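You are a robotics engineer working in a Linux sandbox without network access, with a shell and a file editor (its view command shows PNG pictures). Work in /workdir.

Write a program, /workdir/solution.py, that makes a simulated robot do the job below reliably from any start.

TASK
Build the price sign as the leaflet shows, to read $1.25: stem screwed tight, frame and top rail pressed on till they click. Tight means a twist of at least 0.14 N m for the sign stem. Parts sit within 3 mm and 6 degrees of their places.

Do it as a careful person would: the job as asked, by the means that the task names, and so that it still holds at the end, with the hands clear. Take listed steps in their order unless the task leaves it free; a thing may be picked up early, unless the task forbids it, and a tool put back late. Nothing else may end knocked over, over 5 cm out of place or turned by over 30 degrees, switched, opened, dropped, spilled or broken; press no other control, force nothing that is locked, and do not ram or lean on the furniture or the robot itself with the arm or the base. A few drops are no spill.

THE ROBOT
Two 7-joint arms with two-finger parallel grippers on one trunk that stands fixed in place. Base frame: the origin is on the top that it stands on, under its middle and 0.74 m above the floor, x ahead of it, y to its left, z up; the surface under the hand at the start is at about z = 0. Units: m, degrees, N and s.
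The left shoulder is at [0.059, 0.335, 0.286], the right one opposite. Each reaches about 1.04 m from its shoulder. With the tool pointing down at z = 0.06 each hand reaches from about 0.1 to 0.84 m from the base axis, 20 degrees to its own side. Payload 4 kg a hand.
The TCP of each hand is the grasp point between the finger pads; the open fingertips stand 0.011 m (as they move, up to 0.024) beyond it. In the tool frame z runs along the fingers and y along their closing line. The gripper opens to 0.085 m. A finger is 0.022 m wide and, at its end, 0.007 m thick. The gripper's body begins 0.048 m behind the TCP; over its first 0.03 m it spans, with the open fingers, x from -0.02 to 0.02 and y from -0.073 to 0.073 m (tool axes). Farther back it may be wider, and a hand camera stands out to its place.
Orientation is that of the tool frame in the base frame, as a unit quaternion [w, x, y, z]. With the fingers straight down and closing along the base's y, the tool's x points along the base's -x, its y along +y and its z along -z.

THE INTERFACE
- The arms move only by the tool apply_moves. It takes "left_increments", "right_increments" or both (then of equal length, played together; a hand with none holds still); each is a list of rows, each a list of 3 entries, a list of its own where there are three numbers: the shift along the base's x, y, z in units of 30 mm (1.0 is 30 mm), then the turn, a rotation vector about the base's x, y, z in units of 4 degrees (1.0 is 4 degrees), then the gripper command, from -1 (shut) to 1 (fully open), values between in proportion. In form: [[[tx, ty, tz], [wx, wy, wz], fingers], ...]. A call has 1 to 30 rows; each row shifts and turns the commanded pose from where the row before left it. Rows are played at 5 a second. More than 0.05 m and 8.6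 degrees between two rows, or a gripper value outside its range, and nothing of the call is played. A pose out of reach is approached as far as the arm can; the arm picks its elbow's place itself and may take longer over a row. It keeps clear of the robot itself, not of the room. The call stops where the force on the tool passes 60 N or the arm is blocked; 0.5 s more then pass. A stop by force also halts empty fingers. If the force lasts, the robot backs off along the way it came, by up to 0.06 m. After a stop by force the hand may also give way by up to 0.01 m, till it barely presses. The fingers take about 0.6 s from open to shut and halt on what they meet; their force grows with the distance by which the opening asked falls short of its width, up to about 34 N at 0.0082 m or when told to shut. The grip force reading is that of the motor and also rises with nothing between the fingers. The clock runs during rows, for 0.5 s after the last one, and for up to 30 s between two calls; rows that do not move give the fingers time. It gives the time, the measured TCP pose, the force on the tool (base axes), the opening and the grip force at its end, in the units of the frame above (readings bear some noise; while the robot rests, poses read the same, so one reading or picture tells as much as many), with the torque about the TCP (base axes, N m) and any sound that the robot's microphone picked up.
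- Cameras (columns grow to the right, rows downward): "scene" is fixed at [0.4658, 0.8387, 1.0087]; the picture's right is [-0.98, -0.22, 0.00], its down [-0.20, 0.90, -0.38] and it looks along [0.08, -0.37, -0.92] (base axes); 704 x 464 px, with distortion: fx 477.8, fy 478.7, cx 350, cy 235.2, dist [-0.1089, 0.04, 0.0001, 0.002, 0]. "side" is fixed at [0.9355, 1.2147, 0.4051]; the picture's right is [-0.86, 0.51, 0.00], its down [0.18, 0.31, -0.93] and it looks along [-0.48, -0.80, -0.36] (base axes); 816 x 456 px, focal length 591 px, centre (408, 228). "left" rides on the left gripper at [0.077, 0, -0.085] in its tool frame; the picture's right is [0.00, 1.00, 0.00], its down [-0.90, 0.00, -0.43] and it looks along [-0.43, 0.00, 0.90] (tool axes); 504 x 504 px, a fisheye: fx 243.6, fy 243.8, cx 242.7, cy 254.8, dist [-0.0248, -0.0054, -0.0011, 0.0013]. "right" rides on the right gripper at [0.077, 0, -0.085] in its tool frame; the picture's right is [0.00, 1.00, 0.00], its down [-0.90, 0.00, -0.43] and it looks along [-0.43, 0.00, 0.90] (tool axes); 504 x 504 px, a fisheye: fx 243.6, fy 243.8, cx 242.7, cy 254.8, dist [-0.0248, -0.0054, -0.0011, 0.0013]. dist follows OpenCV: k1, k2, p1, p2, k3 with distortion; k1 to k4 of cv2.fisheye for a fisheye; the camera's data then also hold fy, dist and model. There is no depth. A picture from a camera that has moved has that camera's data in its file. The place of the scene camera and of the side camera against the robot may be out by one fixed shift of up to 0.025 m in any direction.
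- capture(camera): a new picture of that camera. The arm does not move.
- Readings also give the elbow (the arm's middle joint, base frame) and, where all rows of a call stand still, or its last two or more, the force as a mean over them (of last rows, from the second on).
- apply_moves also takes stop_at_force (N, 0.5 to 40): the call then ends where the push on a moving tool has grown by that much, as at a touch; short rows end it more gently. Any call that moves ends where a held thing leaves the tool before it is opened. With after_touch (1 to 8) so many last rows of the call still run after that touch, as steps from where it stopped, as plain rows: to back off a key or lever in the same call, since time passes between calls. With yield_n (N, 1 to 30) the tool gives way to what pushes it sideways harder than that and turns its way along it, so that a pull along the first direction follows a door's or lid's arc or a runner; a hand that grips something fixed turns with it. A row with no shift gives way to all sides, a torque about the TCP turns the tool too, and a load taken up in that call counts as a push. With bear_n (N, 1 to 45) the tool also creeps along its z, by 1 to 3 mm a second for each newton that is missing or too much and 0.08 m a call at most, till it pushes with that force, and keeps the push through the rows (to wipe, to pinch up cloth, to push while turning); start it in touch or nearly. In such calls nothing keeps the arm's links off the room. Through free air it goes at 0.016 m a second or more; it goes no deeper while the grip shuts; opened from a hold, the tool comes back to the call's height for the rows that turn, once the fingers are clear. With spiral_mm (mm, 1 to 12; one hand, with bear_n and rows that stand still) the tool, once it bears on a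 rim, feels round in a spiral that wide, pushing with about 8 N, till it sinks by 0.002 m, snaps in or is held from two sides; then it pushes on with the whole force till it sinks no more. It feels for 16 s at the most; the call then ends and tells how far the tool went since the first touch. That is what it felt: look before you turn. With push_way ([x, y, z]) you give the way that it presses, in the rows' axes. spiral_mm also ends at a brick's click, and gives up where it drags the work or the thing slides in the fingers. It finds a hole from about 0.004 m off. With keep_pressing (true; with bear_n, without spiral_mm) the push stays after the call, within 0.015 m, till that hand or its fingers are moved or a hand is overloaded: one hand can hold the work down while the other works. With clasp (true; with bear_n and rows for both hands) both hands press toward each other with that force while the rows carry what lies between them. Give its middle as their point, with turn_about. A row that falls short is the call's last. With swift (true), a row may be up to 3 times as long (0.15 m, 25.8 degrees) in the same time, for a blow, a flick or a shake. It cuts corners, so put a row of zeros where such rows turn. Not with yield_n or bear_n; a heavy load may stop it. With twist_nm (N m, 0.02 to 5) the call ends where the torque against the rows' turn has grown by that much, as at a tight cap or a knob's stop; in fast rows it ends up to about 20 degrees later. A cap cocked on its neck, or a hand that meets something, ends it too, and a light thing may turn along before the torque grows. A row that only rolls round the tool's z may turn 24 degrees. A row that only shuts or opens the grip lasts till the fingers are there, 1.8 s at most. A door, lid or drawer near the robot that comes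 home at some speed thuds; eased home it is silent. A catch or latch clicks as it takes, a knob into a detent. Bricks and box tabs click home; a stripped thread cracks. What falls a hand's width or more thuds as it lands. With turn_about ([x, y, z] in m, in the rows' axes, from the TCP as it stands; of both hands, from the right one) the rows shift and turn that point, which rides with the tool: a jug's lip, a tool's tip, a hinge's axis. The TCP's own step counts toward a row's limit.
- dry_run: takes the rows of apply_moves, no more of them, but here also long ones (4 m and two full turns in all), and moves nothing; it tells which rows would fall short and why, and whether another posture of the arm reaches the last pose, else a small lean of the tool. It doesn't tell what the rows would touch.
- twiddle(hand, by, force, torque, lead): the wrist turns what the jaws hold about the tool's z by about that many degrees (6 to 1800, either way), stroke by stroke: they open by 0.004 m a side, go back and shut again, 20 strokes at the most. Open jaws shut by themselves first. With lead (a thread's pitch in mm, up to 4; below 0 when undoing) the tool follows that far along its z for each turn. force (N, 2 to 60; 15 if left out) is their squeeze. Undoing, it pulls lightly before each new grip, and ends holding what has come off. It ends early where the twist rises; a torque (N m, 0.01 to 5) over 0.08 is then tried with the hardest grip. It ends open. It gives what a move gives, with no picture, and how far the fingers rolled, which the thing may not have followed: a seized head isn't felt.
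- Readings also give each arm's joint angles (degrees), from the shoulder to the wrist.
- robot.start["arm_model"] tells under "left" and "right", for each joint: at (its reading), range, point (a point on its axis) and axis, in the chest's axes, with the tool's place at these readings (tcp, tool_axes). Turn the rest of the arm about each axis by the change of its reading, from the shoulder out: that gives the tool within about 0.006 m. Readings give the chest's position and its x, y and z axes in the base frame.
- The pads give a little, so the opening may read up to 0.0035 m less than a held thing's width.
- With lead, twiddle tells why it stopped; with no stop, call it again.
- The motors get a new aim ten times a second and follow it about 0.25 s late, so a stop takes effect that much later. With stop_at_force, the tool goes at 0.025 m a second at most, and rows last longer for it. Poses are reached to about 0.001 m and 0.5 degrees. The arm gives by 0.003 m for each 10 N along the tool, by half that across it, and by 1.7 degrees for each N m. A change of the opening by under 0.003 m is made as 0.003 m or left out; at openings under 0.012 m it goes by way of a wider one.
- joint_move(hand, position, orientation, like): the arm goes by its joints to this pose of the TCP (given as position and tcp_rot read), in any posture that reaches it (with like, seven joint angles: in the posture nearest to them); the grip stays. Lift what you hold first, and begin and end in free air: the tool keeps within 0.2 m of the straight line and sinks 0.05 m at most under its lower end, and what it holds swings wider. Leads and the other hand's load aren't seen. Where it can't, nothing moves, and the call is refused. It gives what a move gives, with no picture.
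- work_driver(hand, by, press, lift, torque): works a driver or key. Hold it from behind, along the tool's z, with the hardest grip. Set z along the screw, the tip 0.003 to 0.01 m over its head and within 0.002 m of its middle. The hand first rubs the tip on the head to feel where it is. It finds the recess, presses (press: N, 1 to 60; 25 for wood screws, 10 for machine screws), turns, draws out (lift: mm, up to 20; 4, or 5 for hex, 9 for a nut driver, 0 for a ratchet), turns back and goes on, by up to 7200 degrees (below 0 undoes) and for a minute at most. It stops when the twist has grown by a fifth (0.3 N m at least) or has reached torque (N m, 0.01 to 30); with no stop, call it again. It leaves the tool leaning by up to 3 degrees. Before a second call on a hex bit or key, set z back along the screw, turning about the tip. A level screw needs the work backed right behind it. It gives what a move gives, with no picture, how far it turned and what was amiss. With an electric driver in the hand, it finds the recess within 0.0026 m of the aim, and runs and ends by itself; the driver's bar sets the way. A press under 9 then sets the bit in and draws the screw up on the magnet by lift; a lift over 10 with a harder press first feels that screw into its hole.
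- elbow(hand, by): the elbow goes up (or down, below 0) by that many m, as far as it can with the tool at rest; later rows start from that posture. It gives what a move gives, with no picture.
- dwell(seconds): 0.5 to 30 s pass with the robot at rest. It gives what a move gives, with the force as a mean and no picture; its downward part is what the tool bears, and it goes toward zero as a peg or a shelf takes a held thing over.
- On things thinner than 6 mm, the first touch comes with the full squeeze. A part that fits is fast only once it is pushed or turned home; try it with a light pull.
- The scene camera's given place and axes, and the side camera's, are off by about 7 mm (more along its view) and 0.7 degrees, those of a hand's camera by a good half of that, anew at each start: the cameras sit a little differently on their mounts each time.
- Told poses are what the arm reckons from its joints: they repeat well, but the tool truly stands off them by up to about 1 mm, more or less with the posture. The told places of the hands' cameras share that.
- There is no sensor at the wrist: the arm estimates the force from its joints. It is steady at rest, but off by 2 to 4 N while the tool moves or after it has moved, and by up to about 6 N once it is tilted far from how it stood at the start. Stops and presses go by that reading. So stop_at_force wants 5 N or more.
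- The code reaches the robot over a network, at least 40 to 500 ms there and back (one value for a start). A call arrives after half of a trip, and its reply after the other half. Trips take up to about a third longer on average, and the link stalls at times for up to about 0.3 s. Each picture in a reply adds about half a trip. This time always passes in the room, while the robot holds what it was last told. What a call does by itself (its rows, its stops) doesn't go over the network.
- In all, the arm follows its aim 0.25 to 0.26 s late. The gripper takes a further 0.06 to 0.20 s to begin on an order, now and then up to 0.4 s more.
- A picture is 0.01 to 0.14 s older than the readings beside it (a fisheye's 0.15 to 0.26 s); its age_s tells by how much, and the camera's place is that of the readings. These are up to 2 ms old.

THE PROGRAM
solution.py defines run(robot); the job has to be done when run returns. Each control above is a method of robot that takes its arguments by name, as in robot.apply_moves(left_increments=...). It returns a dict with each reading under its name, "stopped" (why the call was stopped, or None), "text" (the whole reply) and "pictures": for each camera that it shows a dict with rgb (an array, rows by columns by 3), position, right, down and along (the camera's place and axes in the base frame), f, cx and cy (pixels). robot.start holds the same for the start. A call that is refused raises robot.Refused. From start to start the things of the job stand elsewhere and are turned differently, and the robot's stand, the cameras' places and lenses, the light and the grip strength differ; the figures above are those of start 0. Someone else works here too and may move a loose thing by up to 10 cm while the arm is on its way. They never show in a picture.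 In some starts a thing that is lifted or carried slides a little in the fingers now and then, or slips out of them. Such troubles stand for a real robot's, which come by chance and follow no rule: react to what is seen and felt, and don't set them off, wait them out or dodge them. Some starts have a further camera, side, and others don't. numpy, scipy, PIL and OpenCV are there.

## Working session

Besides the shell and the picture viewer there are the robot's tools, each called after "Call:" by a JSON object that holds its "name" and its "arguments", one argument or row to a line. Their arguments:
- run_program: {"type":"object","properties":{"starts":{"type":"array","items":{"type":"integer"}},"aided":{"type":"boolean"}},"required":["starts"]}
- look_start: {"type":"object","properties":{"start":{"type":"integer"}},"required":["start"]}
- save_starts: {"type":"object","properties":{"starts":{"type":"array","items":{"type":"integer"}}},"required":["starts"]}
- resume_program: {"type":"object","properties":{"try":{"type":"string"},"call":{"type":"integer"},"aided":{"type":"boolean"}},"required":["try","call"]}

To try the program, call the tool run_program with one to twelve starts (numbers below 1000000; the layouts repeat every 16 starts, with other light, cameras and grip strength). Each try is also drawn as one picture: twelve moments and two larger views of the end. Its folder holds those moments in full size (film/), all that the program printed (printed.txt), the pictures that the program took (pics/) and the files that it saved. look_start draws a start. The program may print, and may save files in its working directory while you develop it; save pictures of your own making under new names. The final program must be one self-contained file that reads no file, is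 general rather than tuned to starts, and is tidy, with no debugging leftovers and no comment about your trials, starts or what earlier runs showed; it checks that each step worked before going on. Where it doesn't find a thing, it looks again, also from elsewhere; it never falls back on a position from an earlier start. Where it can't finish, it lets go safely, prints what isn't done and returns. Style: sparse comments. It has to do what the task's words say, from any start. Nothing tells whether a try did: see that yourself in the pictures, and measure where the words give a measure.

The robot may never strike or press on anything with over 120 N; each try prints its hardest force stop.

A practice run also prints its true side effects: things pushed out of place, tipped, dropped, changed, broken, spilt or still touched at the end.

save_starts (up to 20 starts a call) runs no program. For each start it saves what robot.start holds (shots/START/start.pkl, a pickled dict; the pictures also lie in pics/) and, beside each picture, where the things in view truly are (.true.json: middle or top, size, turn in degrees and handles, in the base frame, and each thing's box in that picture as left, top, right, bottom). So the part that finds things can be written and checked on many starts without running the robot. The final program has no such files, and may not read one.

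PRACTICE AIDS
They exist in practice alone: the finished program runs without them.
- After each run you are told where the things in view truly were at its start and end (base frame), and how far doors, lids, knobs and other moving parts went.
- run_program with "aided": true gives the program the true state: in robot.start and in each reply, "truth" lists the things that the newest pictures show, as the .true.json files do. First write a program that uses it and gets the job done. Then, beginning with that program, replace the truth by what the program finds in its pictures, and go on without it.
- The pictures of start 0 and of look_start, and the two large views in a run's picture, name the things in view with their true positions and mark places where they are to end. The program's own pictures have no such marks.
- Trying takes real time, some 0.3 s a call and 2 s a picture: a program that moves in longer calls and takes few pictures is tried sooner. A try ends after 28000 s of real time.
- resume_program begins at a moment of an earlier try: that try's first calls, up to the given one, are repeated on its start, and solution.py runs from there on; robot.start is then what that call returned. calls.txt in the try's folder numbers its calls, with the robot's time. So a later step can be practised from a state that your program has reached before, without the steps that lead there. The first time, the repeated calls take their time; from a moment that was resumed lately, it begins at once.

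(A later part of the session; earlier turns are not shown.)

```bash
cd /workdir; cat src/a_geom.py src/b_parts.py src/c_vision.py
```

```text
"""Builds the price sign: stem, frame, the tiles of $1.25, top rail and sale flash."""
import copy
import functools
import itertools

import cv2
import numpy as np
from scipy.ndimage import binary_fill_holes
from scipy.sparse.csgraph import dijkstra
from scipy.spatial import ConvexHull
from scipy.spatial.transform import Rotation

MM = 1e-3
X, Y, UP = np.eye(3)
inv = np.linalg.inv


# ---------------------------------------------------------------- geometry

def unit(v):
    v = np.asarray(v, float)
    return v / (np.linalg.norm(v, axis=-1, keepdims=True) + 1e-12)


def rot(degrees):
    return Rotation.from_rotvec(np.radians(degrees)).as_matrix()


def rotvec(R):
    return np.degrees(Rotation.from_matrix(R).as_rotvec())


def pose(p=(0, 0, 0), R=np.eye(3)):
    T = np.zeros(np.broadcast_shapes(np.shape(p)[:-1], np.shape(R)[:-2]) + (4, 4))
    T[..., :3, :3], T[..., :3, 3], T[..., 3, 3] = R, p, 1
    return T


def shift(x=0.0, y=0.0, z=0.0):
    return pose((x, y, z))


def turn(x=0.0, y=0.0, z=0.0):
    return pose(R=rot([x, y, z]))


def apply(T, points):
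    return np.asarray(points) @ T[:3, :3].T + T[:3, 3]


def moved(T, by):
    return pose(T[..., :3, 3] + by, T[..., :3, :3])


def nudged(T, d):
    """T shifted by d[:3] mm and turned by d[3:] degrees, in its own axes."""
    return T @ pose(d[..., :3] * MM, rot(d[..., 3:]))


def difference(A, B):
    """The nudge that takes A to B."""
    D = inv(A) @ B
    return np.r_[D[:3, 3] / MM, rotvec(D[:3, :3])]


def gap(A, B):
    return np.linalg.norm(A[:3, 3] - B[:3, 3]), np.linalg.norm(rotvec(A[:3, :3].T @ B[:3, :3]))


def dot(a, b):
    return (a * b).sum(-1)


def angle(a, b):
    return np.degrees(np.arccos(np.clip(dot(unit(a), unit(b)), -1, 1)))


def angle_about(a, b, axis):
    return np.degrees(np.arctan2(dot(np.cross(a, b), axis), dot(a, b) - dot(a, axis) * dot(b, axis)))


def heading(v):
    return np.degrees(np.arctan2(v[1], v[0]))


def direction(azimuth, elevation=0.0):
    a, e = np.radians([azimuth, elevation])
    return np.array([np.cos(a) * np.cos(e), np.sin(a) * np.cos(e), np.sin(e)])


def axes(z, x):
    z = unit(z)
    x = unit(x - z * (z @ x))
    return np.c_[x, np.cross(z, x), z]


def swing(a, b):
    """The shortest turn from direction a to b, as a rotation vector."""
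    return unit(np.cross(a, b)) * angle(a, b)


def between(A, B, step, sweep=7.0, long_way=False):
    """Even steps from pose A to B: the z axis swings the short way while the pose rolls about it."""
    tilt, way = swing(A[:3, 2], B[:3, 2]), B[:3, 3] - A[:3, 3]
    roll = angle_about(rot(tilt) @ A[:3, 0], B[:3, 0], B[:3, 2])
    roll -= np.copysign(360, roll) * long_way
    count = np.ceil(max(1, np.linalg.norm(way) / step, np.hypot(np.linalg.norm(tilt), roll) / sweep))
    t = np.arange(1, count + 1)[:, None] / count
    return pose(A[:3, 3] + t * way, rot(t * tilt) @ A[:3, :3] @ rot(t * roll * UP))


class Solid:
    """A convex piece of a part, given by its corners in mm."""

    def __init__(self, corners, colour=None):
        corners = np.array(corners, float) * MM
        hull = ConvexHull(corners)
        self.colour, self.corners = colour, corners[hull.vertices]
        self.planes = hull.equations[np.unique(np.round(hull.equations, 6) + 0.0, axis=0, return_index=True)[1]]
        self.centre = (corners.min(0) + corners.max(0)) / 2
        self.radius = np.linalg.norm(corners - self.centre, axis=1).max()
        self.edges = []
        for i, (face, others) in enumerate(zip(hull.simplices, hull.neighbors)):
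            for k, j in enumerate(others):
                n, m = hull.equations[i, :3], hull.equations[j, :3]
                if i < j and n @ m < 0.9999:
                    self.edges.append((*corners[np.delete(face, k)], n, m))

    def entry(self, origin, rays, margin=0.0):
        """How far along each ray the solid begins (inf for a miss)."""
        out = np.full(len(rays), np.inf)
        to = self.centre - origin
        near = np.flatnonzero(to @ to - (rays @ to) ** 2 < (self.radius + 2 * abs(margin)) ** 2)
        if len(near):
            rate = rays[near] @ self.planes[:, :3].T
            rate[np.abs(rate) < 1e-9] = 1e-9
            t = (margin - self.planes[:, :3] @ origin - self.planes[:, 3]) / rate
            first, last = np.where(rate < 0, t, 0).max(1), np.where(rate > 0, t, np.inf).min(1)
            out[near] = np.where(first < last, first, np.inf)
        return out

    def distance(self, points):
        """A lower bound on the distance of each point from the solid."""
        return (points @ self.planes[:, :3].T + self.planes[:, 3]).max(-1)


def box(x, y, z, colour=None):
    spans = [(-s / 2, s / 2) if np.isscalar(s) else s for s in (x, y, z)]
    return Solid(list(itertools.product(*spans)), colour)


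def lathe(profile, colour=None, sides=36):
    a = np.arange(sides) * 2 * np.pi / sides
    grow = 2 / (1 + np.cos(np.pi / sides))
    return Solid([(grow * r * np.cos(t), grow * r * np.sin(t), z) for r, z in profile for t in a], colour)


class Shape:
    """A part as convex solids, with points sampled along their edges."""

    def __init__(self, solids, step=2.0):
        self.solids = solids
        rows = []
        for solid in solids:
            for a, b, n, m in solid.edges if solid.colour else ():
                count = max(1, round(np.linalg.norm(b - a) / (step * MM)))
                for t in (np.arange(count) + 0.5) / count:
                    rows.append((a + t * (b - a), unit(b - a), n, m, solid.colour))
        self.points, self.along, self.side_a, self.side_b, self.colours = map(np.array, zip(*rows) if rows else [()] * 5)
        self.colour = solids[0].colour
        self.corners = np.vstack([s.corners for s in solids])
        self.skin = np.vstack([np.linspace(a, b, 2 + int(np.linalg.norm(b - a) / 0.008))
                               for s in solids for a, b, _, _ in s.edges])
        self.skin = self.skin[np.unique(np.round(self.skin / 0.002), axis=0, return_index=True)[1]]
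        self.low, self.high = self.corners.min(0), self.corners.max(0)
        self.centre, self.radius = (self.low + self.high) / 2, np.linalg.norm(self.high - self.low) / 2


class Body:
    def __init__(self, shape, T):
        self.shape, self.T = shape, T

    @property
    def centre(self):
        return apply(self.T, self.shape.centre)

    @property
    def heights(self):
        z = self.shape.corners @ self.T[2, :3] + self.T[2, 3]
        return z.min(), z.max()

    def entry(self, origin, rays, margin=0.0, colour=None):
        origin, rays = apply(inv(self.T), origin), rays @ self.T[:3, :3]
        hits = [s.entry(origin, rays, margin) for s in self.shape.solids if colour in (None, s.colour)]
        return np.min(hits, axis=0) if hits else np.full(len(rays), np.inf)

    def distance(self, points, limit=0.03):
        """The least distance of the points from the body, or the limit if they are all farther."""
        points = apply(inv(self.T), points)
        points = points[((points > self.shape.low - limit) & (points < self.shape.high + limit)).all(1)]
        return min([limit] + [s.distance(points).min() for s in self.shape.solids if len(points)])

    def clearance(self, other, limit=0.03):
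        if np.linalg.norm(self.centre - other.centre) > self.shape.radius + other.shape.radius + limit:
            return limit
        return other.distance(apply(self.T, self.shape.skin), self.distance(apply(other.T, other.shape.skin), limit))


# ---------------------------------------------------------------- the parts (mm; x right, y back, z up)

CAMERA = pose((0.0768, 0, -0.0851), np.c_[Y, -direction(0, 25.5), direction(180, 64.5)])


def fingertip(width):
    """How far (m) the fingertips stand beyond the TCP at that opening."""
    return 0.0245 - 0.057 + np.sqrt(0.057 ** 2 - (width / 2 - 0.0055) ** 2)


@functools.lru_cache(None)
def gripper_shape(width, whole):
    w, tip = width / 2 / MM, fingertip(width) / MM
    solids = [box(76, 80, (-150, -64)), box(44, 76, (-66, -56))]
    if whole:
        solids += [lathe([(50, -355), (50, -145)], sides=10), box((38, 105), 36, (-135, -85)),
                   box((-56, -38), 60, (-138, -88)), box((38, 88), 92, (-185, -138))]
    for s in (-1, 1):
        solids.append(Solid([(x, s * y, z) for x in (-11, 11) for y, z in
                             ((w, tip), (w + 8, tip), (w + 15, tip - 12), (w + 15, tip - 40), (w, tip - 38))]))
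        solids.append(Solid([(x, s * y, z) for x in (-19, 19) for y, z in
                             ((w + 2, tip - 38), (w + 30, tip - 38), (w / 2 + 52, -78), (6, -82))]))
    return Shape(solids)


def gripper(T, width, whole=True):
    return Body(gripper_shape(round(width, 3), whole), T)


@functools.lru_cache(None)
def swept_gripper(width, way):
    """The room that the gripper takes as it comes that far (m) along its fingers."""
    return Shape([Solid(np.r_[s.corners, s.corners - UP * way] / MM) for s in gripper_shape(width, True).solids])


def block_shape(x, y):
    return Shape([box(x, y, (18.8, 19), "wood"), box(x - 0.2, y - 0.2, (0, 18.8))], 3)


def frame_shape():
    solids = [lathe([(12, 0), (12, 21)], "black", 24), box(201, 11.5, (20, 28), "black"),
              Solid([(x, y, z) for x in (-90, 90) for y, z in ((3, 28), (5.75, 28), (5.75, 74), (5, 74), (3, 69))], "black")]
    for x in (-45.5, 0, 45.5):
        solids += [box((x - 1, x + 1), (-4, 3), (28, 72), "black"), box((x - 5, x + 5), (-5.75, -4), (28, 74), "black")]
    for s in (-1, 1):
        solids += [box((s * 89.5, s * 100.5), 11.5, (28, 98), "black"),
                   box((s * 86, s * 91), (-5.75, -4), (28, 74), "black"),
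                   Solid([(s * 95 + a * r, b * r, z) for a in (-1, 1) for b in (-1, 1)
                          for r, z in ((3, 97), (3, 104.5), (1.4, 108))], "black")]
    return Shape(solids)


def flash_shape():
    star = [(42 * k * np.cos(a), 45 + 28 * k * np.sin(a))
            for a, k in zip(np.radians(np.arange(0, 360, 15)), itertools.cycle((1, 0.82)))]
    plates = [star[1::2]] + [[star[i - 1], star[i], star[i + 1], (0, 45)] for i in range(0, 24, 2)]
    return Shape([Solid([(x, y, z) for x, z in plate for y in (-1.5, 1.5)], "orange") for plate in plates]
                 + [box(36, 3, (12, 30), "orange"), box(24, 3, (0, 13), "orange")], 1.5)


FOOT = Shape([lathe([(59.8, 2.2), (59.7, 10.2), (57.6, 12.3), (17, 15.5)], "black", 72), lathe([(50, 0), (50, 2)], sides=8),
              lathe([(16.5, 15), (13.5, 20)], "black", 24), lathe([(3.6, 20), (3.6, 31), (2.7, 32)], "shiny", 16)], 1.5)
STEM = Shape([lathe([(12, 0), (12, 56)], "steel"), lathe([(7, 56), (7, 69), (5, 72)], "steel", 24)], 1.5)
FRAME, FLASH = frame_shape(), flash_shape()
RAIL = Shape([box(207, 16, (0, 22), "green")])
TILE = Shape([box(40, 4, (0, 66), "tile")], 1.5)
NUMERAL_BLOCK, FITTING_BLOCK = block_shape(130, 170), block_shape(190, 125)
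LEAFLET = Shape([Solid([(x, y, z) for x in (-210, 210) for y, z in ((0, 1), (0.5, 1), (134, 265), (134.5, 265))], "white"),
                 Solid([(x, y, z) for x in (-208, 208) for y, z in ((2, 0), (135, 262), (195, 0))])], 6)
LEAFLET_FOOTPRINT = Shape([box(420, (0, 40), (0, 1), "white"), box(420, (40, 300), (0, 1))], 50)

BENCH = pose((0.55, 0.55, 0), rot([0, 0, 45]))
BENCH_TOP = Body(Shape([box(1600, (-430, 140), (-40, 0))]), BENCH)

BLOCK_SLOTS = [shift(x * MM, y * MM, 5 * MM) for y in (70, 0, -70) for x in (-36, 36)]
FRAME_IN_BLOCK, FLASH_IN_BLOCK = shift(0, 40 * MM, 5 * MM), shift(-40 * MM, -35 * MM, 7 * MM)
STEM_ON_STUD, STEM_HOME, FRAME_HOME = shift(z=25 * MM), shift(z=20 * MM), shift(z=75.3 * MM)
TILE_HOMES = [shift((k - 1.5) * 45.5 * MM, 0, 28 * MM) for k in range(4)]
RAIL_HOME, FLASH_HOME = shift(z=98 * MM), shift(z=10 * MM)
PRICE = ("$", "1.", "2", "5")

GLYPHS = dict(zip(("$", "1.", "2", "5", "7", "9"), np.array([[[".+#".index(c) for c in word] for word in row.split()] for row in """
    ............. ............. ............. ............. ............. .............
    ......+...... ....++....... ....++##+.... ...#######+.. ...######+... ....++#+.....
    ....####+.... ..+###+...... ...#######... ...#######+.. ...#######... ...######....
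    ...######+... .+####+...... ..+##+..##+.. ...##+....... .......##+... ..+##..+##...
    ..+##..+##... ....##+...... ..+##...###.. ...##........ .......##+... ..##+...##...
    ..+##...#+... ....##+...... ..+#+...###.. ...##........ .......##.... ..##....##+..
    ...##+....... ....##+...... ........##+.. ...##++++.... ......+##.... ..##....##+..
    ...+###...... ....##+...... .......+##... ...#######... ......###.... ..##+...##+..
    .....###+.... ....##+...... ......+##+... ...##+..##+.. ......##+.... ..+##+++##+..
    ......+##.... ....##+...... ......###.... ........+##.. ......##..... ...+###+##+..
    .......+##... ....##+...... .....###..... .........##.. .....+##..... ........##+..
    ..+#+...##... ....##+...... ....+##+..... .........##.. .....+##..... ........##+..
    ...##...##... ....##+...... ...+##+...... ..+#+...+##.. .....##+..... ..+#....##...
    ...+##+##+... ....##+..+#+. ..+###....... ..+##...+#+.. .....##...... ..##+..+##...
    ....++#++.... ....##+..+##. ..########+.. ...###++##... ....+##...... ..+##++##+...
    ............. ....++...+++. ..########+.. ....+####+... ....+##...... ...+####+....
    """.strip().splitlines()]).transpose(1, 0, 2)))
RAIL_GAPS = (-1.7, 29.3)


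class Grip:
    """A pose of the tool in a part's axes, with the width (m) that it holds and the opening to come with."""

    def __init__(self, T, width, opening, cost):
        self.T, self.width, self.opening, self.cost = T, width, opening, cost

    def at(self, T):
        return Grip(T, self.width, self.opening, self.cost)


def grips(cost, width, opening, closing, way, deepest, tilts=(0,)):
    """Grips that come along `way`, or tilted from it about the closing line, with the pads reaching `deepest`."""
    found = []
    for tilt, side in itertools.product(tilts, (1, -1)):
        along = rot(closing * tilt) @ way
        tip = (deepest - way * 11 * abs(np.sin(np.radians(tilt)))) * MM
        R = axes(along, side * np.cross(closing, along))
        found.append(Grip(pose(tip - along * fingertip(width * MM), R), width * MM, opening * MM,
                          cost + abs(tilt - tilts[0]) / 80))
    return found


def all_round(cost, closing, x, y, z):
    """Grips from all sides on the two faces of a box (mm) that lie across the closing line."""
    low, high = np.transpose([(-s / 2, s / 2) if np.isscalar(s) else s for s in (x, y, z)])
    size, found = high - low, []
    for way in np.r_[np.eye(3), -np.eye(3)][np.tile(closing, 2) == 0]:
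        depth, across = abs(size @ way), np.abs(np.cross(closing, way))
        for aside in np.unique(np.array([-1, 0, 1]) * max(0, size @ across / 2 - 11)):
            deepest = (low + high) / 2 + across * aside + way * (min(depth - 0.3, 14) - depth / 2)
            width = size @ closing
            found += grips(cost + abs(aside) / 60, width, min(width + 12, 85), closing, way, deepest,
< truncated lines 343-376 >
...], (90, -90), grips(0, 4, 20, Y, -UP, (0, 0, 48), (0, 15, -15, 30, -30))
                 + grips(2, 4, 26, Y, UP, (0, 0, 22), (0, 25, -25, 45, -45))
                 + either(lambda s: grips(2, 4, 26, Y, s * X, (0, 0, 13), (0, s * -25)))
                 + either(lambda s: [g for z in (13, 33, 53)
                                     for g in grips(2, 40, 50, X, s * Y, (0, s * 1.7, z), (0, 20, -20))])
                 + either(lambda s: grips(3, 66, 76, UP, s * Y, (0, s * 1.7, 33), (0, 15, -15))),
                 all_round(3, Y, 40, 4, (0, 66)) + all_round(3, X, 40, 4, (0, 66)) + all_round(4, UP, 40, 4, (0, 66)))
FLASH_KIND = Kind(FLASH, [Y], (90, -90), grips(0, 3, 20, Y, -UP, (0, 0, 45), (0, 12, -12, 24, -24, 36, -36))
                  + either(lambda s: grips(2, 3, 26, Y, s * X, (s * -18, 0, 42), (0, 25, -25)))
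                  + either(lambda s: grips(2, 24, 34, X, s * Y, (0, s * 1.2, -1.5)))
                  + either(lambda s: grips(3, 73, 84, UP, s * Y, (0, s * 1.2, 36.5))),
                  all_round(3, Y, 56, 3, (24, 66)) + all_round(3, Y, 24, 3, (0, 30))
                  + all_round(3, X, 24, 3, (-12, 22)) + all_round(4, UP, 38, 3, (0, 73)))
RAIL_KIND = Kind(RAIL, [Y], (90, -90, 0), grips(0, 16, 36, Y, -UP, (0, 0, 5), (0, 15, -15, 30, -30))
                 + either(lambda s: grips(0, 22, 40, UP, s * Y, (0, s * -2.2, 11)))
                 + either(lambda s: grips(1, 22, 40, UP, s * Y, (0, s * 6, 11), (0, 25, -25)))
                 + grips(2, 16, 36, Y, UP, (0, 0, 18), (0, 25, -25))
                 + either(lambda s: grips(3, 16, 40, Y, s * X, (s * -80, 0, 11), (0, 25, -25))),
                 [g for x in (-70, 0, 70) for closing in (Y, UP) for g in all_round(3, closing, (x - 34, x + 34), 16, (0, 22))])


class Thing(Body):
    """A thing on the bench, and what is known of it."""

    def __init__(self, name, kind, seat=None, place=np.eye(4)):
        super().__init__(kind.shape, place)
        self.name, self.kind, self.seat, self.label = name, kind, seat, None
        self.lost, self.fallen, self.askew, self.way_known = True, False, False, False
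        self.missed = []  # grips that have failed on it where it lies
        self.haunts = []  # where it was last taken from and was to go, as it may fall into either
        self.refusals = 0  # how often it has not gone in since it was picked up

    @property
    def root(self):
        return self.seat.root if self.seat else self

    def set_in(self, seat, home):
        self.seat, self.T, self.fallen, self.askew = seat, seat.T @ home, False, False

    def lose(self):
        self.lost, self.fallen, self.way_known, self.seat = True, True, False, None


# ---------------------------------------------------------------- pictures

BENCH_RGB = np.array([128.0, 97.0, 65.0])


def ramp(v, zero, one):
    return np.clip((v - zero) / (one - zero), 0, 1)


def sample(image, uv):
    flat = uv.reshape(-1, 2).astype(np.float32)
    flat = np.vstack([flat, np.zeros((-len(flat) % 1024, 2), np.float32)]).reshape(-1, 1024, 2)
    out = cv2.remap(image, flat[..., 0], flat[..., 1], cv2.INTER_LINEAR)
    return out.reshape(-1, *image.shape[2:])[:uv[..., 0].size].reshape(*uv.shape[:-1], *image.shape[2:])


class Mount:
    """How a hand camera truly sits, against its told place, and the bench's colour in it."""

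    def __init__(self):
        self.T, self.gain = np.eye(4), np.ones(3)


class View:
    """One picture of a hand camera."""

    def __init__(self, picture, width, mount):
        self.data, self.mount = picture, mount
        u, _, v = np.linalg.svd(np.c_[picture["right"], picture["down"], picture["along"]])
        self.told = pose(picture["position"], u @ v)
        self.tool = self.told @ inv(CAMERA)
        self.gripper, self.hiders = gripper(self.tool, width, False), []
        self.rgb = picture["rgb"].astype(np.float32)
        self.rgb *= self._white_balance().astype(np.float32)
        self.masks = {}

    @property
    def T(self):
        return self.told @ self.mount.T

    def project(self, points, T=None):
        q = apply(inv(self.T if T is None else T), points)
        d = self.data
        r = np.hypot(q[..., 0], q[..., 1]) + 1e-12
        a = np.arctan2(r, q[..., 2])
        bent = np.where(a < 1.4, a * np.polyval([*d["dist"][3::-1], 1], a * a), 9.0) / r
        return np.stack([d["f"] * q[..., 0] * bent + d["cx"], d["fy"] * q[..., 1] * bent + d["cy"]], -1)

    def rays(self, uv):
        d = self.data
        xy = (np.asarray(uv, float) - (d["cx"], d["cy"])) / (d["f"], d["fy"])
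        a = r = np.linalg.norm(xy, axis=-1, keepdims=True) + 1e-9
        for _ in range(5):
            a = r / np.polyval([*d["dist"][3::-1], 1], a * a)
        return np.concatenate([xy / r * np.sin(a), np.cos(a)], -1) @ self.T[:3, :3].T

    def inside(self, uv, margin=4):
        h, w = self.rgb.shape[:2]
        d = self.data
        return ((np.hypot(uv[..., 0] - d["cx"], uv[..., 1] - d["cy"]) < 1.06 * d["f"] - margin)
                & (uv > margin).all(-1) & (uv < (w - 1 - margin, h - 1 - margin)).all(-1))

    def sees(self, points, blockers=()):
        """Which points are in the picture with nothing in front of them."""
        eye = self.T[:3, 3]
        rays, far = unit(points - eye), np.linalg.norm(points - eye, axis=1)
        seen = self.inside(self.project(points)) & (self.gripper.entry(eye, rays, 1.5 * MM) > far - 3 * MM)
        for body in blockers:
            seen &= body.entry(eye, rays, 0.3 * MM) > far - 2 * MM
        return seen

    def _white_balance(self):
        u, v = np.meshgrid(np.linspace(0.35, 0.85, 40), np.linspace(0.25, 0.75, 40))
        uv = self.project(np.stack([u, v, 0 * u], -1).reshape(-1, 3))
        c = sample(self.rgb, uv[self.inside(uv, 25)]) + 1 if self.inside(uv, 25).any() else np.ones((1, 3))
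        c = c[(c[:, 0] > 1.15 * c[:, 1]) & (c[:, 0] < 1.6 * c[:, 1]) & (c[:, 1] > 1.15 * c[:, 2])
              & (c[:, 1] < 2.0 * c[:, 2]) & (c[:, 0] > 60)]
        if len(c) > 150:
            c = c[c[:, 1] < 1.25 * np.quantile(c[:, 1], 0.35)]
            self.mount.gain = BENCH_RGB / np.median(c, axis=0)
        return self.mount.gain

    def mask(self, colour):
        """How much each pixel looks like that colour, from 0 to 1."""
        if colour not in self.masks:
            r, g, b = cv2.GaussianBlur(self.rgb, (0, 0), 0.6).transpose(2, 0, 1)
            light, warm = (r + g + b) / 3, (r - b) / (r + b + 20)
            red, yellow = (r - g) / (r + g + 20), (g - b) / (g + b + 20)
            self.masks[colour] = {
                "black": lambda: ramp(np.abs(r - b), 36, 16) * ramp(light, 150, 110) * ramp(g - r, 22, 10),
                "steel": lambda: ramp(warm, 0.24, 0.12) * ramp(light, 45, 75) * ramp(g - r, 22, 10),
                "shiny": lambda: ramp(warm, 0.24, 0.12) * ramp(light, 70, 130),
                "white": lambda: ramp(np.abs(warm), 0.16, 0.09) * ramp(light, 110, 140) * ramp(g - r, 22, 10),
                "wood": lambda: ramp(light, 105, 140) * ramp(warm, 0.1, 0.16) * ramp(yellow, 0.4, 0.28)
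                * ramp(red, 0.22, 0.16),
                "tile": lambda: np.maximum(ramp(yellow, 0.24, 0.5) * ramp(red, 0.22, 0.14) * ramp(red, -0.12, -0.05),
                                           ramp(red, 0.25, 0.48)),
                "orange": lambda: np.maximum(ramp(red, 0.17, 0.3), ramp(r - g, 50, 85)) * ramp(red, 0.58, 0.48),
                "green": lambda: cv2.morphologyEx(ramp(red, 0.02, -0.12) * ramp(yellow, 0.02, 0.08), cv2.MORPH_CLOSE,
                                                  np.ones((9, 9))),
            }[colour]().astype(np.float32)
        return self.masks[colour]


# ---------------------------------------------------------------- fitting parts to pictures

def outline(body, view, blockers=()):
    """The visible points of a body's outline: own places, colours, pixels and outward normals."""
    s, R, eye = body.shape, body.T[:3, :3], view.T[:3, 3]
    sight = s.points - apply(inv(body.T), eye)
    pick = np.flatnonzero((sight * s.side_a).sum(1) * (sight * s.side_b).sum(1) < 0)
    others = [b for b in [*blockers, *view.hiders] if b is not body]
    pick = pick[view.sees(apply(body.T, s.points[pick]), others)]
    out = unit(np.cross(s.along[pick], sight[pick]))
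    out *= np.sign((out * (s.side_a[pick] + s.side_b[pick])).sum(1))[:, None]
    points, out, far = apply(body.T, s.points[pick]), out @ R.T, np.linalg.norm(sight[pick], axis=1)
    keep = body.entry(eye, unit(points - eye), -0.2 * MM) > far - 1.5 * MM
    beside = unit(points + out * far[:, None] * 0.008 - eye)
    for colour in set(s.colours[pick]):
        for other in [body, *others]:
            which = np.flatnonzero(keep & (s.colours[pick] == colour))
            keep[which] = np.isinf(other.entry(eye, beside[which], colour=colour))
    pick, points, out = pick[keep], points[keep], out[keep]
    uv = view.project(points)
    normal = unit(view.project(points + s.along[pick] @ R.T * 1e-4) - uv)[:, ::-1] * (1, -1)
    normal *= np.sign(((view.project(points + out * 1e-4) - uv) * normal).sum(1))[:, None]
    return s.points[pick], s.colours[pick], uv, normal


def find_edges(view, colours, uv, normal, reach):
    """Offsets (px) along the normals to where each colour ends, and how clear each is."""
    steps = np.arange(-reach - 2, reach + 2.01, 0.5)
    side = normal[:, ::-1] * (1, -1)
    lines = uv[:, None, None] + normal[:, None, None] * steps[:, None, None] + side[:, None, None] * [[-1], [0], [1]]
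    member = np.zeros(lines.shape[:2])
    for colour in set(colours):
        member[colours == colour] = sample(view.mask(colour), lines[colours == colour]).mean(2)
    drop, contrast = ((a[:, :-8] + a[:, 1:-7] - a[:, 7:-1] - a[:, 8:]) / 2 for a in (member, sample(view.rgb, lines).mean(2)))
    contrast = np.where((colours == "black")[:, None], -contrast.sum(2) / 1.7, np.linalg.norm(contrast, axis=2))
    glossy = np.isin(colours, ("black", "steel"))[:, None]  # these mirror the bench, so plain contrast counts too
    drop = np.maximum(drop, glossy * 0.55 * contrast / (np.abs(contrast) + 14))
    best = (drop * np.exp(-0.5 * (steps[4:-4] / reach) ** 2)).argmax(1)
    clear, offset = drop[np.arange(len(uv)), best], steps[4:-4][best]
    fine = np.arange(-2, 2.01, 0.5)
    for _ in range(2):
        line = (uv[:, None, None] + normal[:, None, None] * (offset[:, None] + fine)[..., None, None]
                + side[:, None, None] * [[-1], [0], [1]])
        c = sample(view.rgb, line).mean(2)
        step = c[:, :2].mean(1) - c[:, -2:].mean(1)
        slope = np.maximum(((c[:, :-1] - c[:, 1:]) * step[:, None]).sum(2), 0) ** 2 + 1e-6
        offset = offset + slope @ (fine[1:] - 0.25) / slope.sum(1)
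    return offset, ramp(clear, 0.2, 0.6) * ramp(np.linalg.norm(step, axis=1), 12, 45)


class Free:
    """A pose to be fitted: how far (mm, degrees) it may stray, in the axes of `about`."""

    def __init__(self, owners, spread, about=None):
        self.owners, self.starts, self.spread = owners, [o.T for o in owners], np.array(spread, float)
        self.about = about if about is not None else pose(owners[0].centre)
        self.axes = np.flatnonzero(self.spread)
        self.value = np.zeros(len(self.axes))

    def set(self, value):
        d = np.zeros(6)
        d[self.axes] = value
        for owner, start in zip(self.owners, self.starts):
            owner.T = nudged(self.about, d) @ inv(self.about) @ start


def fit(bodies, views, frees, blockers=(), reaches=(6, 4, 2.5, 2)):
    """Moves the free poses till the outlines lie on the edges. Returns which points of each body match."""
    slots = np.cumsum([0] + [len(f.axes) for f in frees])
    spread = np.concatenate([f.spread[f.axes] for f in frees])
    value = np.concatenate([f.value for f in frees])
    for reach in reaches:
        pairs = []
        for body, view in itertools.product(bodies, views):
            points, colours, uv, normal = outline(body, view, [*bodies, *blockers])
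            if len(points) > 3:
                offset, clear = find_edges(view, colours, uv, normal, reach)
                pixels = MM * view.data["f"] / np.linalg.norm(body.centre - view.T[:3, 3])
                pairs.append((body, view, points, uv + offset[:, None] * normal, normal, clear, pixels))
        if not pairs:
            return dict.fromkeys(bodies, [])
        clear = np.concatenate([p[5] * min(1, p[6] / 1.5) for p in pairs])

        def errors(owners=None, base=None):
            return [((v.project(apply(b.T, pts)) - at) * n).sum(1)
                    if owners is None or b in owners or v.mount in owners else base[i]
                    for i, (b, v, pts, at, n, _, _) in enumerate(pairs)]

        base = errors()
        now, slopes = np.concatenate(base), []
        for f in frees:
            for k in range(len(f.axes)):
                f.set(f.value + 0.01 * np.eye(len(f.axes))[k])
                slopes.append((np.concatenate(errors(f.owners, base)) - now) / 0.01)
            f.set(f.value)
        blur = np.repeat(np.eye(len(pairs)), [len(e) for e in base], axis=0)  # an outline may look a little fat or thin
        J, prior = np.c_[np.array(slopes).T, blur], np.r_[spread, np.full(len(pairs), 0.6)] ** -2
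        step = np.zeros(len(prior))
        for scale in (reach, reach / 2, reach / 3, reach / 4, reach / 4):
            weight = clear / (1 + ((now + J @ step) / scale) ** 2) ** 2
            H = J.T @ (J * weight[:, None]) + np.diag(prior)
            step = -np.linalg.solve(H, J.T @ (weight * now) + np.pad(value, (0, len(pairs))) * prior)
        value = value + step[:len(value)]
        for f, a, b in zip(frees, slots, slots[1:]):
            f.value = value[a:b]
            f.doubt = np.sqrt(np.diag(np.linalg.inv(H)))[a:b]  #DEV
            f.set(f.value)
    hits = [(p[0], (np.abs(e) < max(1, 0.6 * p[6])) & (p[5] > 0.25)) for p, e in zip(pairs, errors())]
    return {body: [hit for b, own in hits if b is body for hit in own] for body in bodies}


def likeliest(body, views, blockers, poses):
    """Of these poses near a body's own, the one whose outline lies best on the edges of its colour."""
    scores = np.zeros(len(poses))
    for view in views:
        points, _, _, normal = (a[::2] for a in outline(body, view, blockers))
        if len(points) > 8:
            uv = view.project((poses[:, :3, :3] @ points.T + poses[:, :3, 3:]).transpose(0, 2, 1))
            drop, contrast = (sample(image, uv - 2 * normal) - sample(image, uv + 2 * normal)
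                              for image in (view.mask(body.shape.colour), view.rgb))
            contrast = np.linalg.norm(contrast, axis=2)
            scores += (drop + 0.5 * contrast / (contrast + 20)).mean(1)
    return poses[scores.argmax()]


def share(*matches, unseen=0.0):
    """The share of the points that match, leaning toward `unseen` where few are in view."""
    return (sum(map(np.sum, matches)) + 8 * unseen) / (sum(map(len, matches)) + 8)
```

```bash
cd /workdir; cat src/d_search.py src/e_arm.py
```

```text
# ---------------------------------------------------------------- finding parts

def place_camera_by_fingers(views):
    """Shifts a camera's mount till the inner edges of the open pads lie where the pictures show them."""
    t = np.linspace(0, 1, 10)[:, None]
    edges = [((-8, y, 10.8) + t * (17, 0, 0), X, UP) for y in (-42.6, 42.6)]
    edges += [((-10.4, y, 8) + t * (0, 0, -30), UP, -X) for y in (-42.6, 42.6)]
    points, along, out = (np.vstack([np.broadcast_to(e[k], (10, 3)) for e in edges]) for k in range(3))
    mount = views[0].mount

    def pixels(at):
        return views[0].project(at * MM, CAMERA @ mount.T)

    shifts = np.array(list(itertools.product(np.arange(-11, 12), repeat=3)))
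    inner, outer = pixels(points + shifts[:, None] - 2 * out), pixels(points + shifts[:, None] + 2 * out)
    best = shifts[sum(sample(v.mask("black"), inner) - sample(v.mask("black"), outer) for v in views).sum(1).argmax()]
    for reach in (5, 3, 2, 2):
        uv = pixels(points + best)
        normal = unit(pixels(points + best + along) - uv)[:, ::-1] * (1, -1)
        normal *= np.sign(dot(pixels(points + best + out) - uv, normal))[:, None]
        J = np.tile(np.array([dot(pixels(points + best + d) - uv, normal) for d in np.eye(3)]).T, (len(views), 1))
        offset, clear = np.hstack([find_edges(v, np.array(["black"] * len(uv)), uv, normal, reach) for v in views])
        weight = clear / (1 + (2 * offset / reach) ** 2) ** 2
        best = best + np.linalg.solve(J.T @ (J * weight[:, None]) + 0.02 * np.eye(3), J.T @ (weight * offset))
    mount.T = inv(CAMERA) @ shift(*-best * MM) @ CAMERA @ mount.T


def filled(mask):
    """The mask with the print inside its patches filled in."""
    patches = binary_fill_holes(cv2.dilate((mask > 0.4).astype(np.uint8), np.ones((3, 3))))
    return np.maximum(mask, cv2.erode(patches.astype(np.float32), np.ones((7, 7))))


class Cloud:
    """How much the views agree that each cell of a box holds a colour."""

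    def __init__(self, views, colour, blockers, frame, low, high, step):
        self.origin, self.step = frame @ shift(*low), step
        size = np.ceil((np.subtract(high, low)) / step).astype(int) + 1
        self.cells = apply(self.origin, np.indices(size).reshape(3, -1).T * step).astype(np.float32)
        total, count = np.zeros((2, len(self.cells)), np.float32)
        for view in views:
            eye, (h, w) = view.T[:3, 3], view.rgb.shape[:2]
            grid = np.indices((h // 3, w // 3))[::-1].reshape(2, -1).T * 3.0
            rays = view.rays(grid)
            depth = np.where(view.inside(grid) & np.isinf(view.gripper.entry(eye, rays, 2 * MM)), 9.0, 0.0)
            if colour == "steel":  # it can't be told from the floor or the wall
                depth[np.isinf(BENCH_TOP.entry(eye, rays))] = 0
            for body in [*blockers, *view.hiders]:
                depth = np.minimum(depth, body.entry(eye, rays) + 1.5 * step)
                if colour == body.shape.colour or body.shape is LEAFLET:
                    depth[body.entry(eye, rays, 2 * MM) < np.inf] = 0
            uv = view.project(self.cells)
            depth = cv2.erode(depth.reshape(h // 3, w // 3).astype(np.float32), np.ones((2, 2)))
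            seen = sample(depth, np.round(uv / 3)) > np.linalg.norm(self.cells - eye, axis=1)
            total += seen * sample(filled(view.mask(colour)) if colour in ("tile", "orange") else view.mask(colour), uv)
            count += seen
        self.values = np.pad(((total / np.maximum(count + 0.3, 2)) ** 2).reshape(size), 1)

    def at(self, poses, points):
        T = (inv(self.origin) @ poses).astype(np.float32)
        index = (T[:, :3, :3] @ points.T.astype(np.float32) + T[:, :3, 3:]) / self.step + 1.5
        return self.values[tuple(np.clip(index[:, k].astype(int), 0, n - 1) for k, n in enumerate(self.values.shape))]

    def score(self, shape, poses):
        inner, outer = probes(shape, self.step)
        sunk = np.maximum(0, -(poses[:, 2, :3] @ inner.T + poses[:, 2, 3:]).min(1) - MM)
        return self.at(poses, inner).mean(1) - self.at(poses, outer).mean(1) - 30 * sunk


@functools.lru_cache(None)
def probes(shape, step):
    """Points in the coloured bulk of a shape, and in the air round it."""
    rng = np.random.default_rng(0)
    solids = [s for s in shape.solids if s.colour == shape.colour]
    faces = np.vstack([rng.dirichlet(np.full(len(s.corners), 2 / len(s.corners)), int(2 + 2e5 * s.radius ** 2)) @ s.corners
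                       for s in solids])
    margin = 4 * step * (shape.high - shape.low > 2 * MM)
    air = rng.uniform(shape.low - margin, shape.high + margin, (20000, 3))
    distance = np.min([s.distance(air) for s in shape.solids], axis=0)
    return rng.permutation(faces)[:70], air[(distance > 1.5 * step) & (distance < 3 * step)][:110]


def merged(bodies):
    """The bodies as one shape in the first one's axes, led by the colour that is easiest to find."""
    if bodies[0].shape is LEAFLET:
        return LEAFLET_FOOTPRINT
    solids = [Solid(apply(inv(bodies[0].T) @ b.T, s.corners) / MM, s.colour) for b in bodies for s in b.shape.solids]
    shape = Shape(sorted(solids, key=lambda s: s.colour in (None, "wood")), 50)
    lead = np.vstack([s.corners for s in solids if s.colour == shape.colour])
    shape.centre = (lead.min(0) + lead.max(0)) / 2
    return shape


def search(shape, cloud, attitudes, tumbled=False, yaws=(0, 360), count=3):
    """The likeliest poses of a shape in a cloud, from these attitudes and heights or tumbled any way."""
    rng = np.random.default_rng(0)
    inner = probes(shape, cloud.step)[0]
    values = cloud.values[1:-1, 1:-1, 1:-1].ravel().astype(float) ** 3
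    if values.max() < 0.02:
        return []
    n, telling = 24000, slice(2 * (shape.colour == "steel"), 3)  # the stem's roll makes no difference
    T = pose(R=rot(rng.uniform(*yaws, (n, 1)) * UP)) @ np.array(attitudes)[rng.integers(len(attitudes), size=n)]
    spread = np.array([1, 1, tumbled, tumbled, tumbled, 1], float)
    if tumbled:
        T = pose(R=Rotation.random(n, random_state=0).as_matrix())
    anchors = (T[:, :3, :3] @ inner[rng.integers(len(inner), size=n), :, None])[..., 0] + T[:, :3, 3]
    T = moved(T, (cloud.cells[rng.choice(len(values), n, p=values / values.sum())] - anchors) * spread[:3])
    for keep, reach in ((150, 3), (80, 2), (50, 1.5), (40, 1), (30, 0.7), (30, 0.5), (count, 0)):
        scores, best = cloud.score(shape, T), []
        centres = T[:, :3, :3] @ shape.centre + T[:, :3, 3]
        while len(best) < keep and scores.max() > 0.05:
            k = scores.argmax()
            best.append(T[k])
            near = np.flatnonzero(np.linalg.norm(centres - centres[k], axis=1) < (2 if reach else 4) * cloud.step)
            alike = np.abs((T[near, :3, telling] * T[k, :3, telling]).sum(1)).min(1) > (0.97 if reach else 0.9)
            scores[near[alike]] = 0
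            scores[np.linalg.norm(centres - centres[k], axis=1) < shape.radius] *= 1 - 0.3 / keep  # leaves room for other places
        if not reach or not best:
            return best
        d = rng.normal(size=(len(best), 40, 6)) * spread * reach * cloud.step * np.repeat([1, 57 / shape.radius], 3)
        d[:, 0] = 0
        T, d = np.repeat(best, 40, axis=0), d.reshape(-1, 6)
        centres = T[:, :3, :3] @ shape.centre + T[:, :3, 3]
        T = pose(centres + d[:, :3], rot(d[:, 3:])) @ pose(-centres) @ T


def likeness(view, T, xs, y, zs, pattern, smear, channel):
    """How well the picture of a part's front face agrees with a pattern of ink, from -1 to 1."""
    points = np.stack(np.broadcast_arrays(xs[None], y, zs[:, None]), -1).reshape(-1, 3)
    if angle(view.T[:3, 3] - apply(T, points.mean(0) * MM), -T[:3, 1]) > 72:
        return 0.0
    seen = view.sees(apply(T, points * MM))
    if seen.mean() < 0.6:
        return 0.0
    slips = np.array([(a, 0, b) for a in (-1, 0, 1) for b in (-1, 0, 1)]) * 1.2
    ink = sample(view.rgb[..., channel], view.project(apply(T, (points[seen] + slips[:, None, None] + smear[:, None]) * MM))).mean(1)
    return max(np.corrcoef(a, pattern.ravel()[seen])[0, 1] for a in ink)


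def read_tile(view, T):
    """How well each glyph matches a tile at that pose."""
    smear = np.array([(a, 0, b) for a in (-0.7, 0.7) for b in (-0.7, 0.7)])
    return {name: likeness(view, T, np.arange(-15, 16, 2.5), -2, np.arange(60, 14, -3), ink if name == "$" else -ink, smear, 1)
            for name, ink in GLYPHS.items()}


def read_rail(view, T):
    """How well the gaps between the words match a rail that stands right way up at that pose."""
    smear = np.array([(a, 0, b) for a in (-0.7, 0.7) for b in range(-5, 6)])
    xs = np.arange(-50, 51, 2.0)
    ink = -np.exp(-0.5 * ((xs[:, None] - RAIL_GAPS) / 2) ** 2).sum(1)
    return max(likeness(view, T @ side, xs, -8, np.array([11]), ink, smear, 0) for side in (turn(), turn(z=180)))


# ---------------------------------------------------------------- the arms

UPPER_ARM, FOREARM, HAND = 0.4208, 0.3143, 0.3097
LIMBS = [Shape([lathe([(55, -40), (55, 40 + length / MM)], sides=6)]) for length in (UPPER_ARM, FOREARM)]
OPEN, HOVER = 0.085, 0.07
GIVE = 0.52 * MM  # how far the aim runs ahead of a pressing tool, per newton


class Trouble(Exception):
    """Something went wrong that another attempt may cure."""


class Hand:
    """An arm, with a place to wait at and a home where it takes up its usual joint angles.

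    Its elbow is checked every `stride` rows. Its forearm rolls at most `roll` degrees the way that draws the elbow right.
    """

    def __init__(self, cell, name, waiting, home, joints, stride, roll):
        self.cell, self.name, self.mount = cell, name, Mount()
        self.waiting, self.home = pose([waiting, home], axes(-UP, X))
        self.joints, self.stride, self.roll = joints, stride, roll
        start = cell.reply
        self.shoulder = np.add(start["chest position"], start["arm_model"][name]["point"][1])
        self.aim, self.opening, self.tare = self.T, self.width, 0.0
        self.load = self.grip = self.hold = None
        self.sure = True  # whether the load's hold is known well enough to set it in

    def reading(self, key):
        return np.array(self.cell.reply[f"{self.name}_{key}"])

    @property
    def T(self):
        return pose(self.reading("position"), Rotation.from_quat(np.roll(self.reading("tcp_rot"), -1)).as_matrix())

    @property
    def width(self):
        return float(self.reading("width"))

    def posture(self, T):
        """With the elbow up: how near the arm is to each of its limits (1 at the limit), and the last joint."""
        along = T[..., :3, 2]
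        to_wrist = T[..., :3, 3] - HAND * along - self.shoulder
        span, out = np.linalg.norm(to_wrist, axis=-1, keepdims=True), unit(to_wrist)
        a = (UPPER_ARM ** 2 - FOREARM ** 2 + span ** 2) / (2 * span)
        upper = a * out + np.sqrt(np.maximum(UPPER_ARM ** 2 - a * a, 1e-4)) * unit(UP - out * out[..., 2:])
        fore = unit(to_wrist - upper)
        hinge = unit(np.cross(fore, along))
        j5 = angle_about(unit(np.cross(upper, fore)), hinge, fore)
        j7 = angle_about(hinge, -T[..., :3, 1], along)
        back = np.maximum(0, 0.5 - dot(unit(upper), unit(out * (1, 1, 0))))
        use = [(span[..., 0] - 0.51) / 0.212, j5 / np.where(j5 > 0, self.roll, 125), (angle(fore, along) - 62) / 46,
               j7 / 165, back / 0.85]
        return np.abs(np.stack(use, -1)), j7

    def strain(self, T):
        """A cost for each pose: small for easy postures, infinite beyond the limits."""
        use = self.posture(T)[0]
        return np.where(use.max(-1) > 1, np.inf, (use ** 4).sum(-1) + 0.3 * use[..., 3] ** 2)

    def reach(self, T):
        """The strain of working at each pose, coming from behind it and leaving upward."""
        return (self.strain(T) + self.strain(T @ shift(z=-HOVER)) + self.strain(moved(T, UP * HOVER))) / 3

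    def bodies(self, T):
        return [gripper(T, self.width)] + ([Body(self.load.shape, T @ self.hold)] if self.load else [])

    def limbs(self):
        joints = [self.shoulder, self.reading("elbow"), apply(self.T, -HAND * UP)]
        return [Body(shape, pose(a, axes(b - a, direction(17)))) for shape, a, b in zip(LIMBS, joints, joints[1:])]

    def clearance(self, T):
        return min(a.clearance(b) for a in self.bodies(T) for b in self.cell.obstacles(self))

    def lowest(self, T):
        return min(body.heights[0] for body in self.bodies(T))

    def leg(self, A, B, free, floor):
        """A straight, free way from A to B that the joints can follow, or None."""
        far = np.linalg.norm((A - B)[:2, 3]) > 0.06
        for long_way in (False, True):
            steps = between(A, B, 0.028, long_way=long_way)
            use, j7 = self.posture(np.array([A, *steps]))
            if (use <= np.maximum(1.05, use[0] + 0.03)).all() and np.abs(np.diff(j7)).max() < 60:
                if not far or all(self.lowest(T) > floor for T in [A, *steps]):
                    if all(map(free, [*steps[::-4], *steps])):
                        return [*steps, B]
        return None

    def route(self, goal):
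        """The shortest way to the goal by some stops; far stretches pass above the loose things where they can."""
        start = self.aim
        ends, rooms = np.array([start[:3, 3], goal[:3, 3]]), np.array([self.clearance(start), self.clearance(goal)])
        outward = direction(heading(goal[:3, 3] + start[:3, 3] - 2 * self.shoulder))
        middles = [self.shoulder * (1, 1, 0) + 0.43 * outward + UP * h for h in (0.28, 0.38)]
        if self.load:
            middles.append(apply(BENCH, (-0.15, 0, 0.28)))

        def free(T):
            return self.clearance(T) > min(margin, *(rooms - 0.002 + 0.08 * np.linalg.norm(ends - T[:3, 3], axis=1)))

        for margin, floor in itertools.product((0.018, 0.007), (self.cell.skyline() + (0.026 if self.load else 0.012), 0.06)):
            stops = [start, goal, *[pose(p, R) for p in middles for R in (axes(-UP, outward), start[:3, :3], goal[:3, :3])]]
            for T in start, goal:
                out = unit((T[:3, 3] - self.shoulder) * (1, 1, 0))
                for A in T, T @ shift(z=-0.05), pose(T[:3, 3], rot(0.3 * swing(T[:3, 2], out)) @ T[:3, :3]):
                    stops.append(moved(A, UP * max(0.02, floor + 0.005 - self.lowest(A))))
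                stops += [moved(stops[-3], by) for by in (0.05 * UP, 0.12 * UP, -0.055 * out)] + [moved(stops[-1], 0.12 * UP)]
                stops += [moved(T, 0.059 * direction(a) + UP * h) for a in range(45, 360, 90) for h in (0, 0.15) if margin < 0.01]
            lengths, legs = np.array([[np.dot(gap(A, B), (1, 0.002)) + 0.01 for B in stops] for A in stops]), {}
            if self.load:  # a load is better carried over the bench
                lengths += [4 * max(0, apply(inv(BENCH) @ T @ self.hold, self.load.shape.centre)[1] - 0.08) for T in stops]
            while (before := dijkstra(lengths, indices=0, return_predecessors=True)[1])[1] >= 0:
                way = [1]
                while way[0]:
                    way.insert(0, before[way[0]])
                for a, b in zip(way, way[1:]):
                    if (a, b) not in legs:
                        legs[a, b] = self.leg(stops[a], stops[b], free, floor)
                    if legs[a, b] is None:
                        lengths[a, b] = np.inf
                        break
                else:
                    return [T for pair in zip(way, way[1:]) for T in legs[pair]]
        return None

    def call(self, control, **arguments):
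        """Makes a call that may move this arm, and keeps track of the aim and the load."""
        reply = self.cell.call(control, **arguments)
        if reply["stopped"] or control != "apply_moves":
            self.aim = self.T
        if self.load:
            self.load.T = self.T @ self.hold
        for hand in self.cell.hands:
            if hand.load and hand.width < 0.4 * hand.grip.width:
                thing, hand.load = hand.load, None
                if not self.cell.holder(thing):
                    thing.lose()
                    raise Trouble(f"the {thing.name} slipped out of the fingers")
        return reply

    def play(self, poses, **options):
        """Plays the poses as rows, till their end or a stop."""
        fingers = float(np.clip(2 * self.opening / OPEN - 1, -1, 1))
        for first in range(0, len(poses), 30):
            part = [self.aim, *poses[first:first + 30]]
            rows = [[((B - A)[:3, 3] / 0.03).tolist(), (rotvec(B[:3, :3] @ A[:3, :3].T) / 4).tolist(), fingers]
                    for A, B in zip(part, part[1:])]
            self.aim = part[-1]
            reply = self.call("apply_moves", **{self.name + "_increments": rows}, **options)
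            if reply["stopped"]:
                break
        return reply

    def go(self, poses, gain=0.25):
        """Plays a free move and makes sure that the hand arrives. Later moves make up for `gain` of what is left."""
        poses, goal = list(poses), poses[-1]
        for _ in range(3):
            for first in range(0, len(poses), self.stride):
                self.mind_elbow()
                stopped = self.play(poses[first:first + self.stride] + [goal] * (first + self.stride >= len(poses)))["stopped"]
                if stopped:
                    raise Trouble(f"the {self.name} arm was stopped on its way ({stopped})")
            off, turned = gap(self.T, goal)
            if abs(self.reading("joint angles")[0]) > 115:
                self.unwind()
                poses, off = self.way_to(goal), np.inf
            elif off < 0.002 and turned < 1.2:
                self.aim = nudged(self.aim, gain * difference(self.aim, self.T))
                return
            else:
                self.aim = self.T
                poses = list(between(self.aim, goal, 0.02))
        if off > 0.005 or turned > 3:
            raise Trouble(f"the {self.name} arm did not reach its aim")

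    def mind_elbow(self):
        """The elbow drifts sideways on its own; it is brought back up where it comes near something."""
        limbs, to_wrist = self.limbs(), unit(apply(self.T, -HAND * UP) - self.shoulder)
        if abs(angle_about(UP, limbs[0].T[:3, 2], to_wrist)) > 12 and any(
                limb.clearance(o) < 0.03 for limb in limbs for o in [*SURROUNDINGS, *self.cell.standing()]):
            self.call("elbow", hand=self.name, by=0.3)

    def unwind(self):
        """Gives the arm its usual posture again, where the upper arm stands upright and the hand hardly swings."""
        self.aim = self.T
        note("UNWIND " + self.name, self.cell.foot, *self.reading("joint angles"))  #DEV
        if gap(self.aim, self.home)[0] > 0.01:
            self.play(self.way_to(self.home))
        self.call("joint_move", hand=self.name, position=self.home[:3, 3].tolist(), orientation=[0, 1, 0, 0], like=self.joints)

    def way_to(self, goal):
        way = self.route(goal)
        if way is None:
            raise Trouble(f"the {self.name} arm has no free way")
        return way

    def travel(self, goal):
        self.go(self.way_to(goal))

    def line(self, goal, step=0.012, gain=0.25):
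        self.go(between(self.aim, goal, step), gain)

    def feel(self, goal, force=8, slowly_to=None):
        """Moves gently toward the goal till something is touched. Returns how far short of it the tool is."""
        self.tare, way = self.reading("force")[2], unit((goal - self.aim)[:3, 3])
        poses = [self.aim] if slowly_to is None else between(self.aim, slowly_to, 0.0015)
        self.play([*poses, *between(poses[-1], goal, 0.005), goal], stop_at_force=force)
        if (self.aim - self.T)[:3, 3] @ way > 0.0015:
            self.unload()
        return (goal - self.T)[:3, 3] @ way

    def press(self, force, poses=None, **options):
        """Bears down with that force, then takes the load off again. Returns the reply to the pressing."""
        reply = self.play([self.aim] * 6 if poses is None else poses, bear_n=force, push_way=[0, 0, -1], **options)
        if not reply["stopped"]:
            level = moved(self.aim, UP * (self.T - self.aim)[2, 3])
            self.aim = moved(level, -UP * GIVE * (self.reading("force")[2] - self.tare))
            self.play(between(self.aim, level, 0.005))
        return reply

    def unload(self):
        if gap(self.aim, self.T)[0] > 0.0015:
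            self.play(between(self.aim, self.T, 0.008))

    def fingers(self, opening):
        self.opening = opening
        self.play([self.aim])

    def look(self):
        view = View(self.cell.call("capture", camera=self.name)["pictures"][self.name], self.width, self.mount)
        other = self.cell.other(self)
        view.hiders = [gripper(other.T, other.width), *self.bodies(self.T)[1:]]
        return view

    def look_from(self, target, eyes, leans=((0, 10, 0), (0, 25, 0), (0, -8, 0))):
        """Takes a picture of the target from the first of these places that the camera can get to."""
        refusals, rolls = 0, rot(np.arange(0, 360, 15)[:, None] * UP)
        attitudes = (rolls @ rot(leans)[:, None]).reshape(-1, 3, 3)
        for eye in eyes:
            T = pose(eye, axes(target - eye, direction(17)) @ attitudes) @ shift(*-CAMERA[:3, 3])
            effort = np.linalg.norm(rotvec(self.aim[:3, :3].T @ T[:, :3, :3]), axis=1) / 400
            cost = self.strain(T) + effort + np.repeat(np.linalg.norm(np.subtract(leans, leans[0]), axis=1), len(rolls)) / 60
            k = next((k for k in np.argsort(cost)[:10] if cost[k] < np.inf and self.clearance(T[k]) > 0.025), None)
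            if k is not None and refusals < 3:
                if way := self.route(T[k]):
                    self.go(way)
                    return self.look()
                refusals += 1
        return None
```

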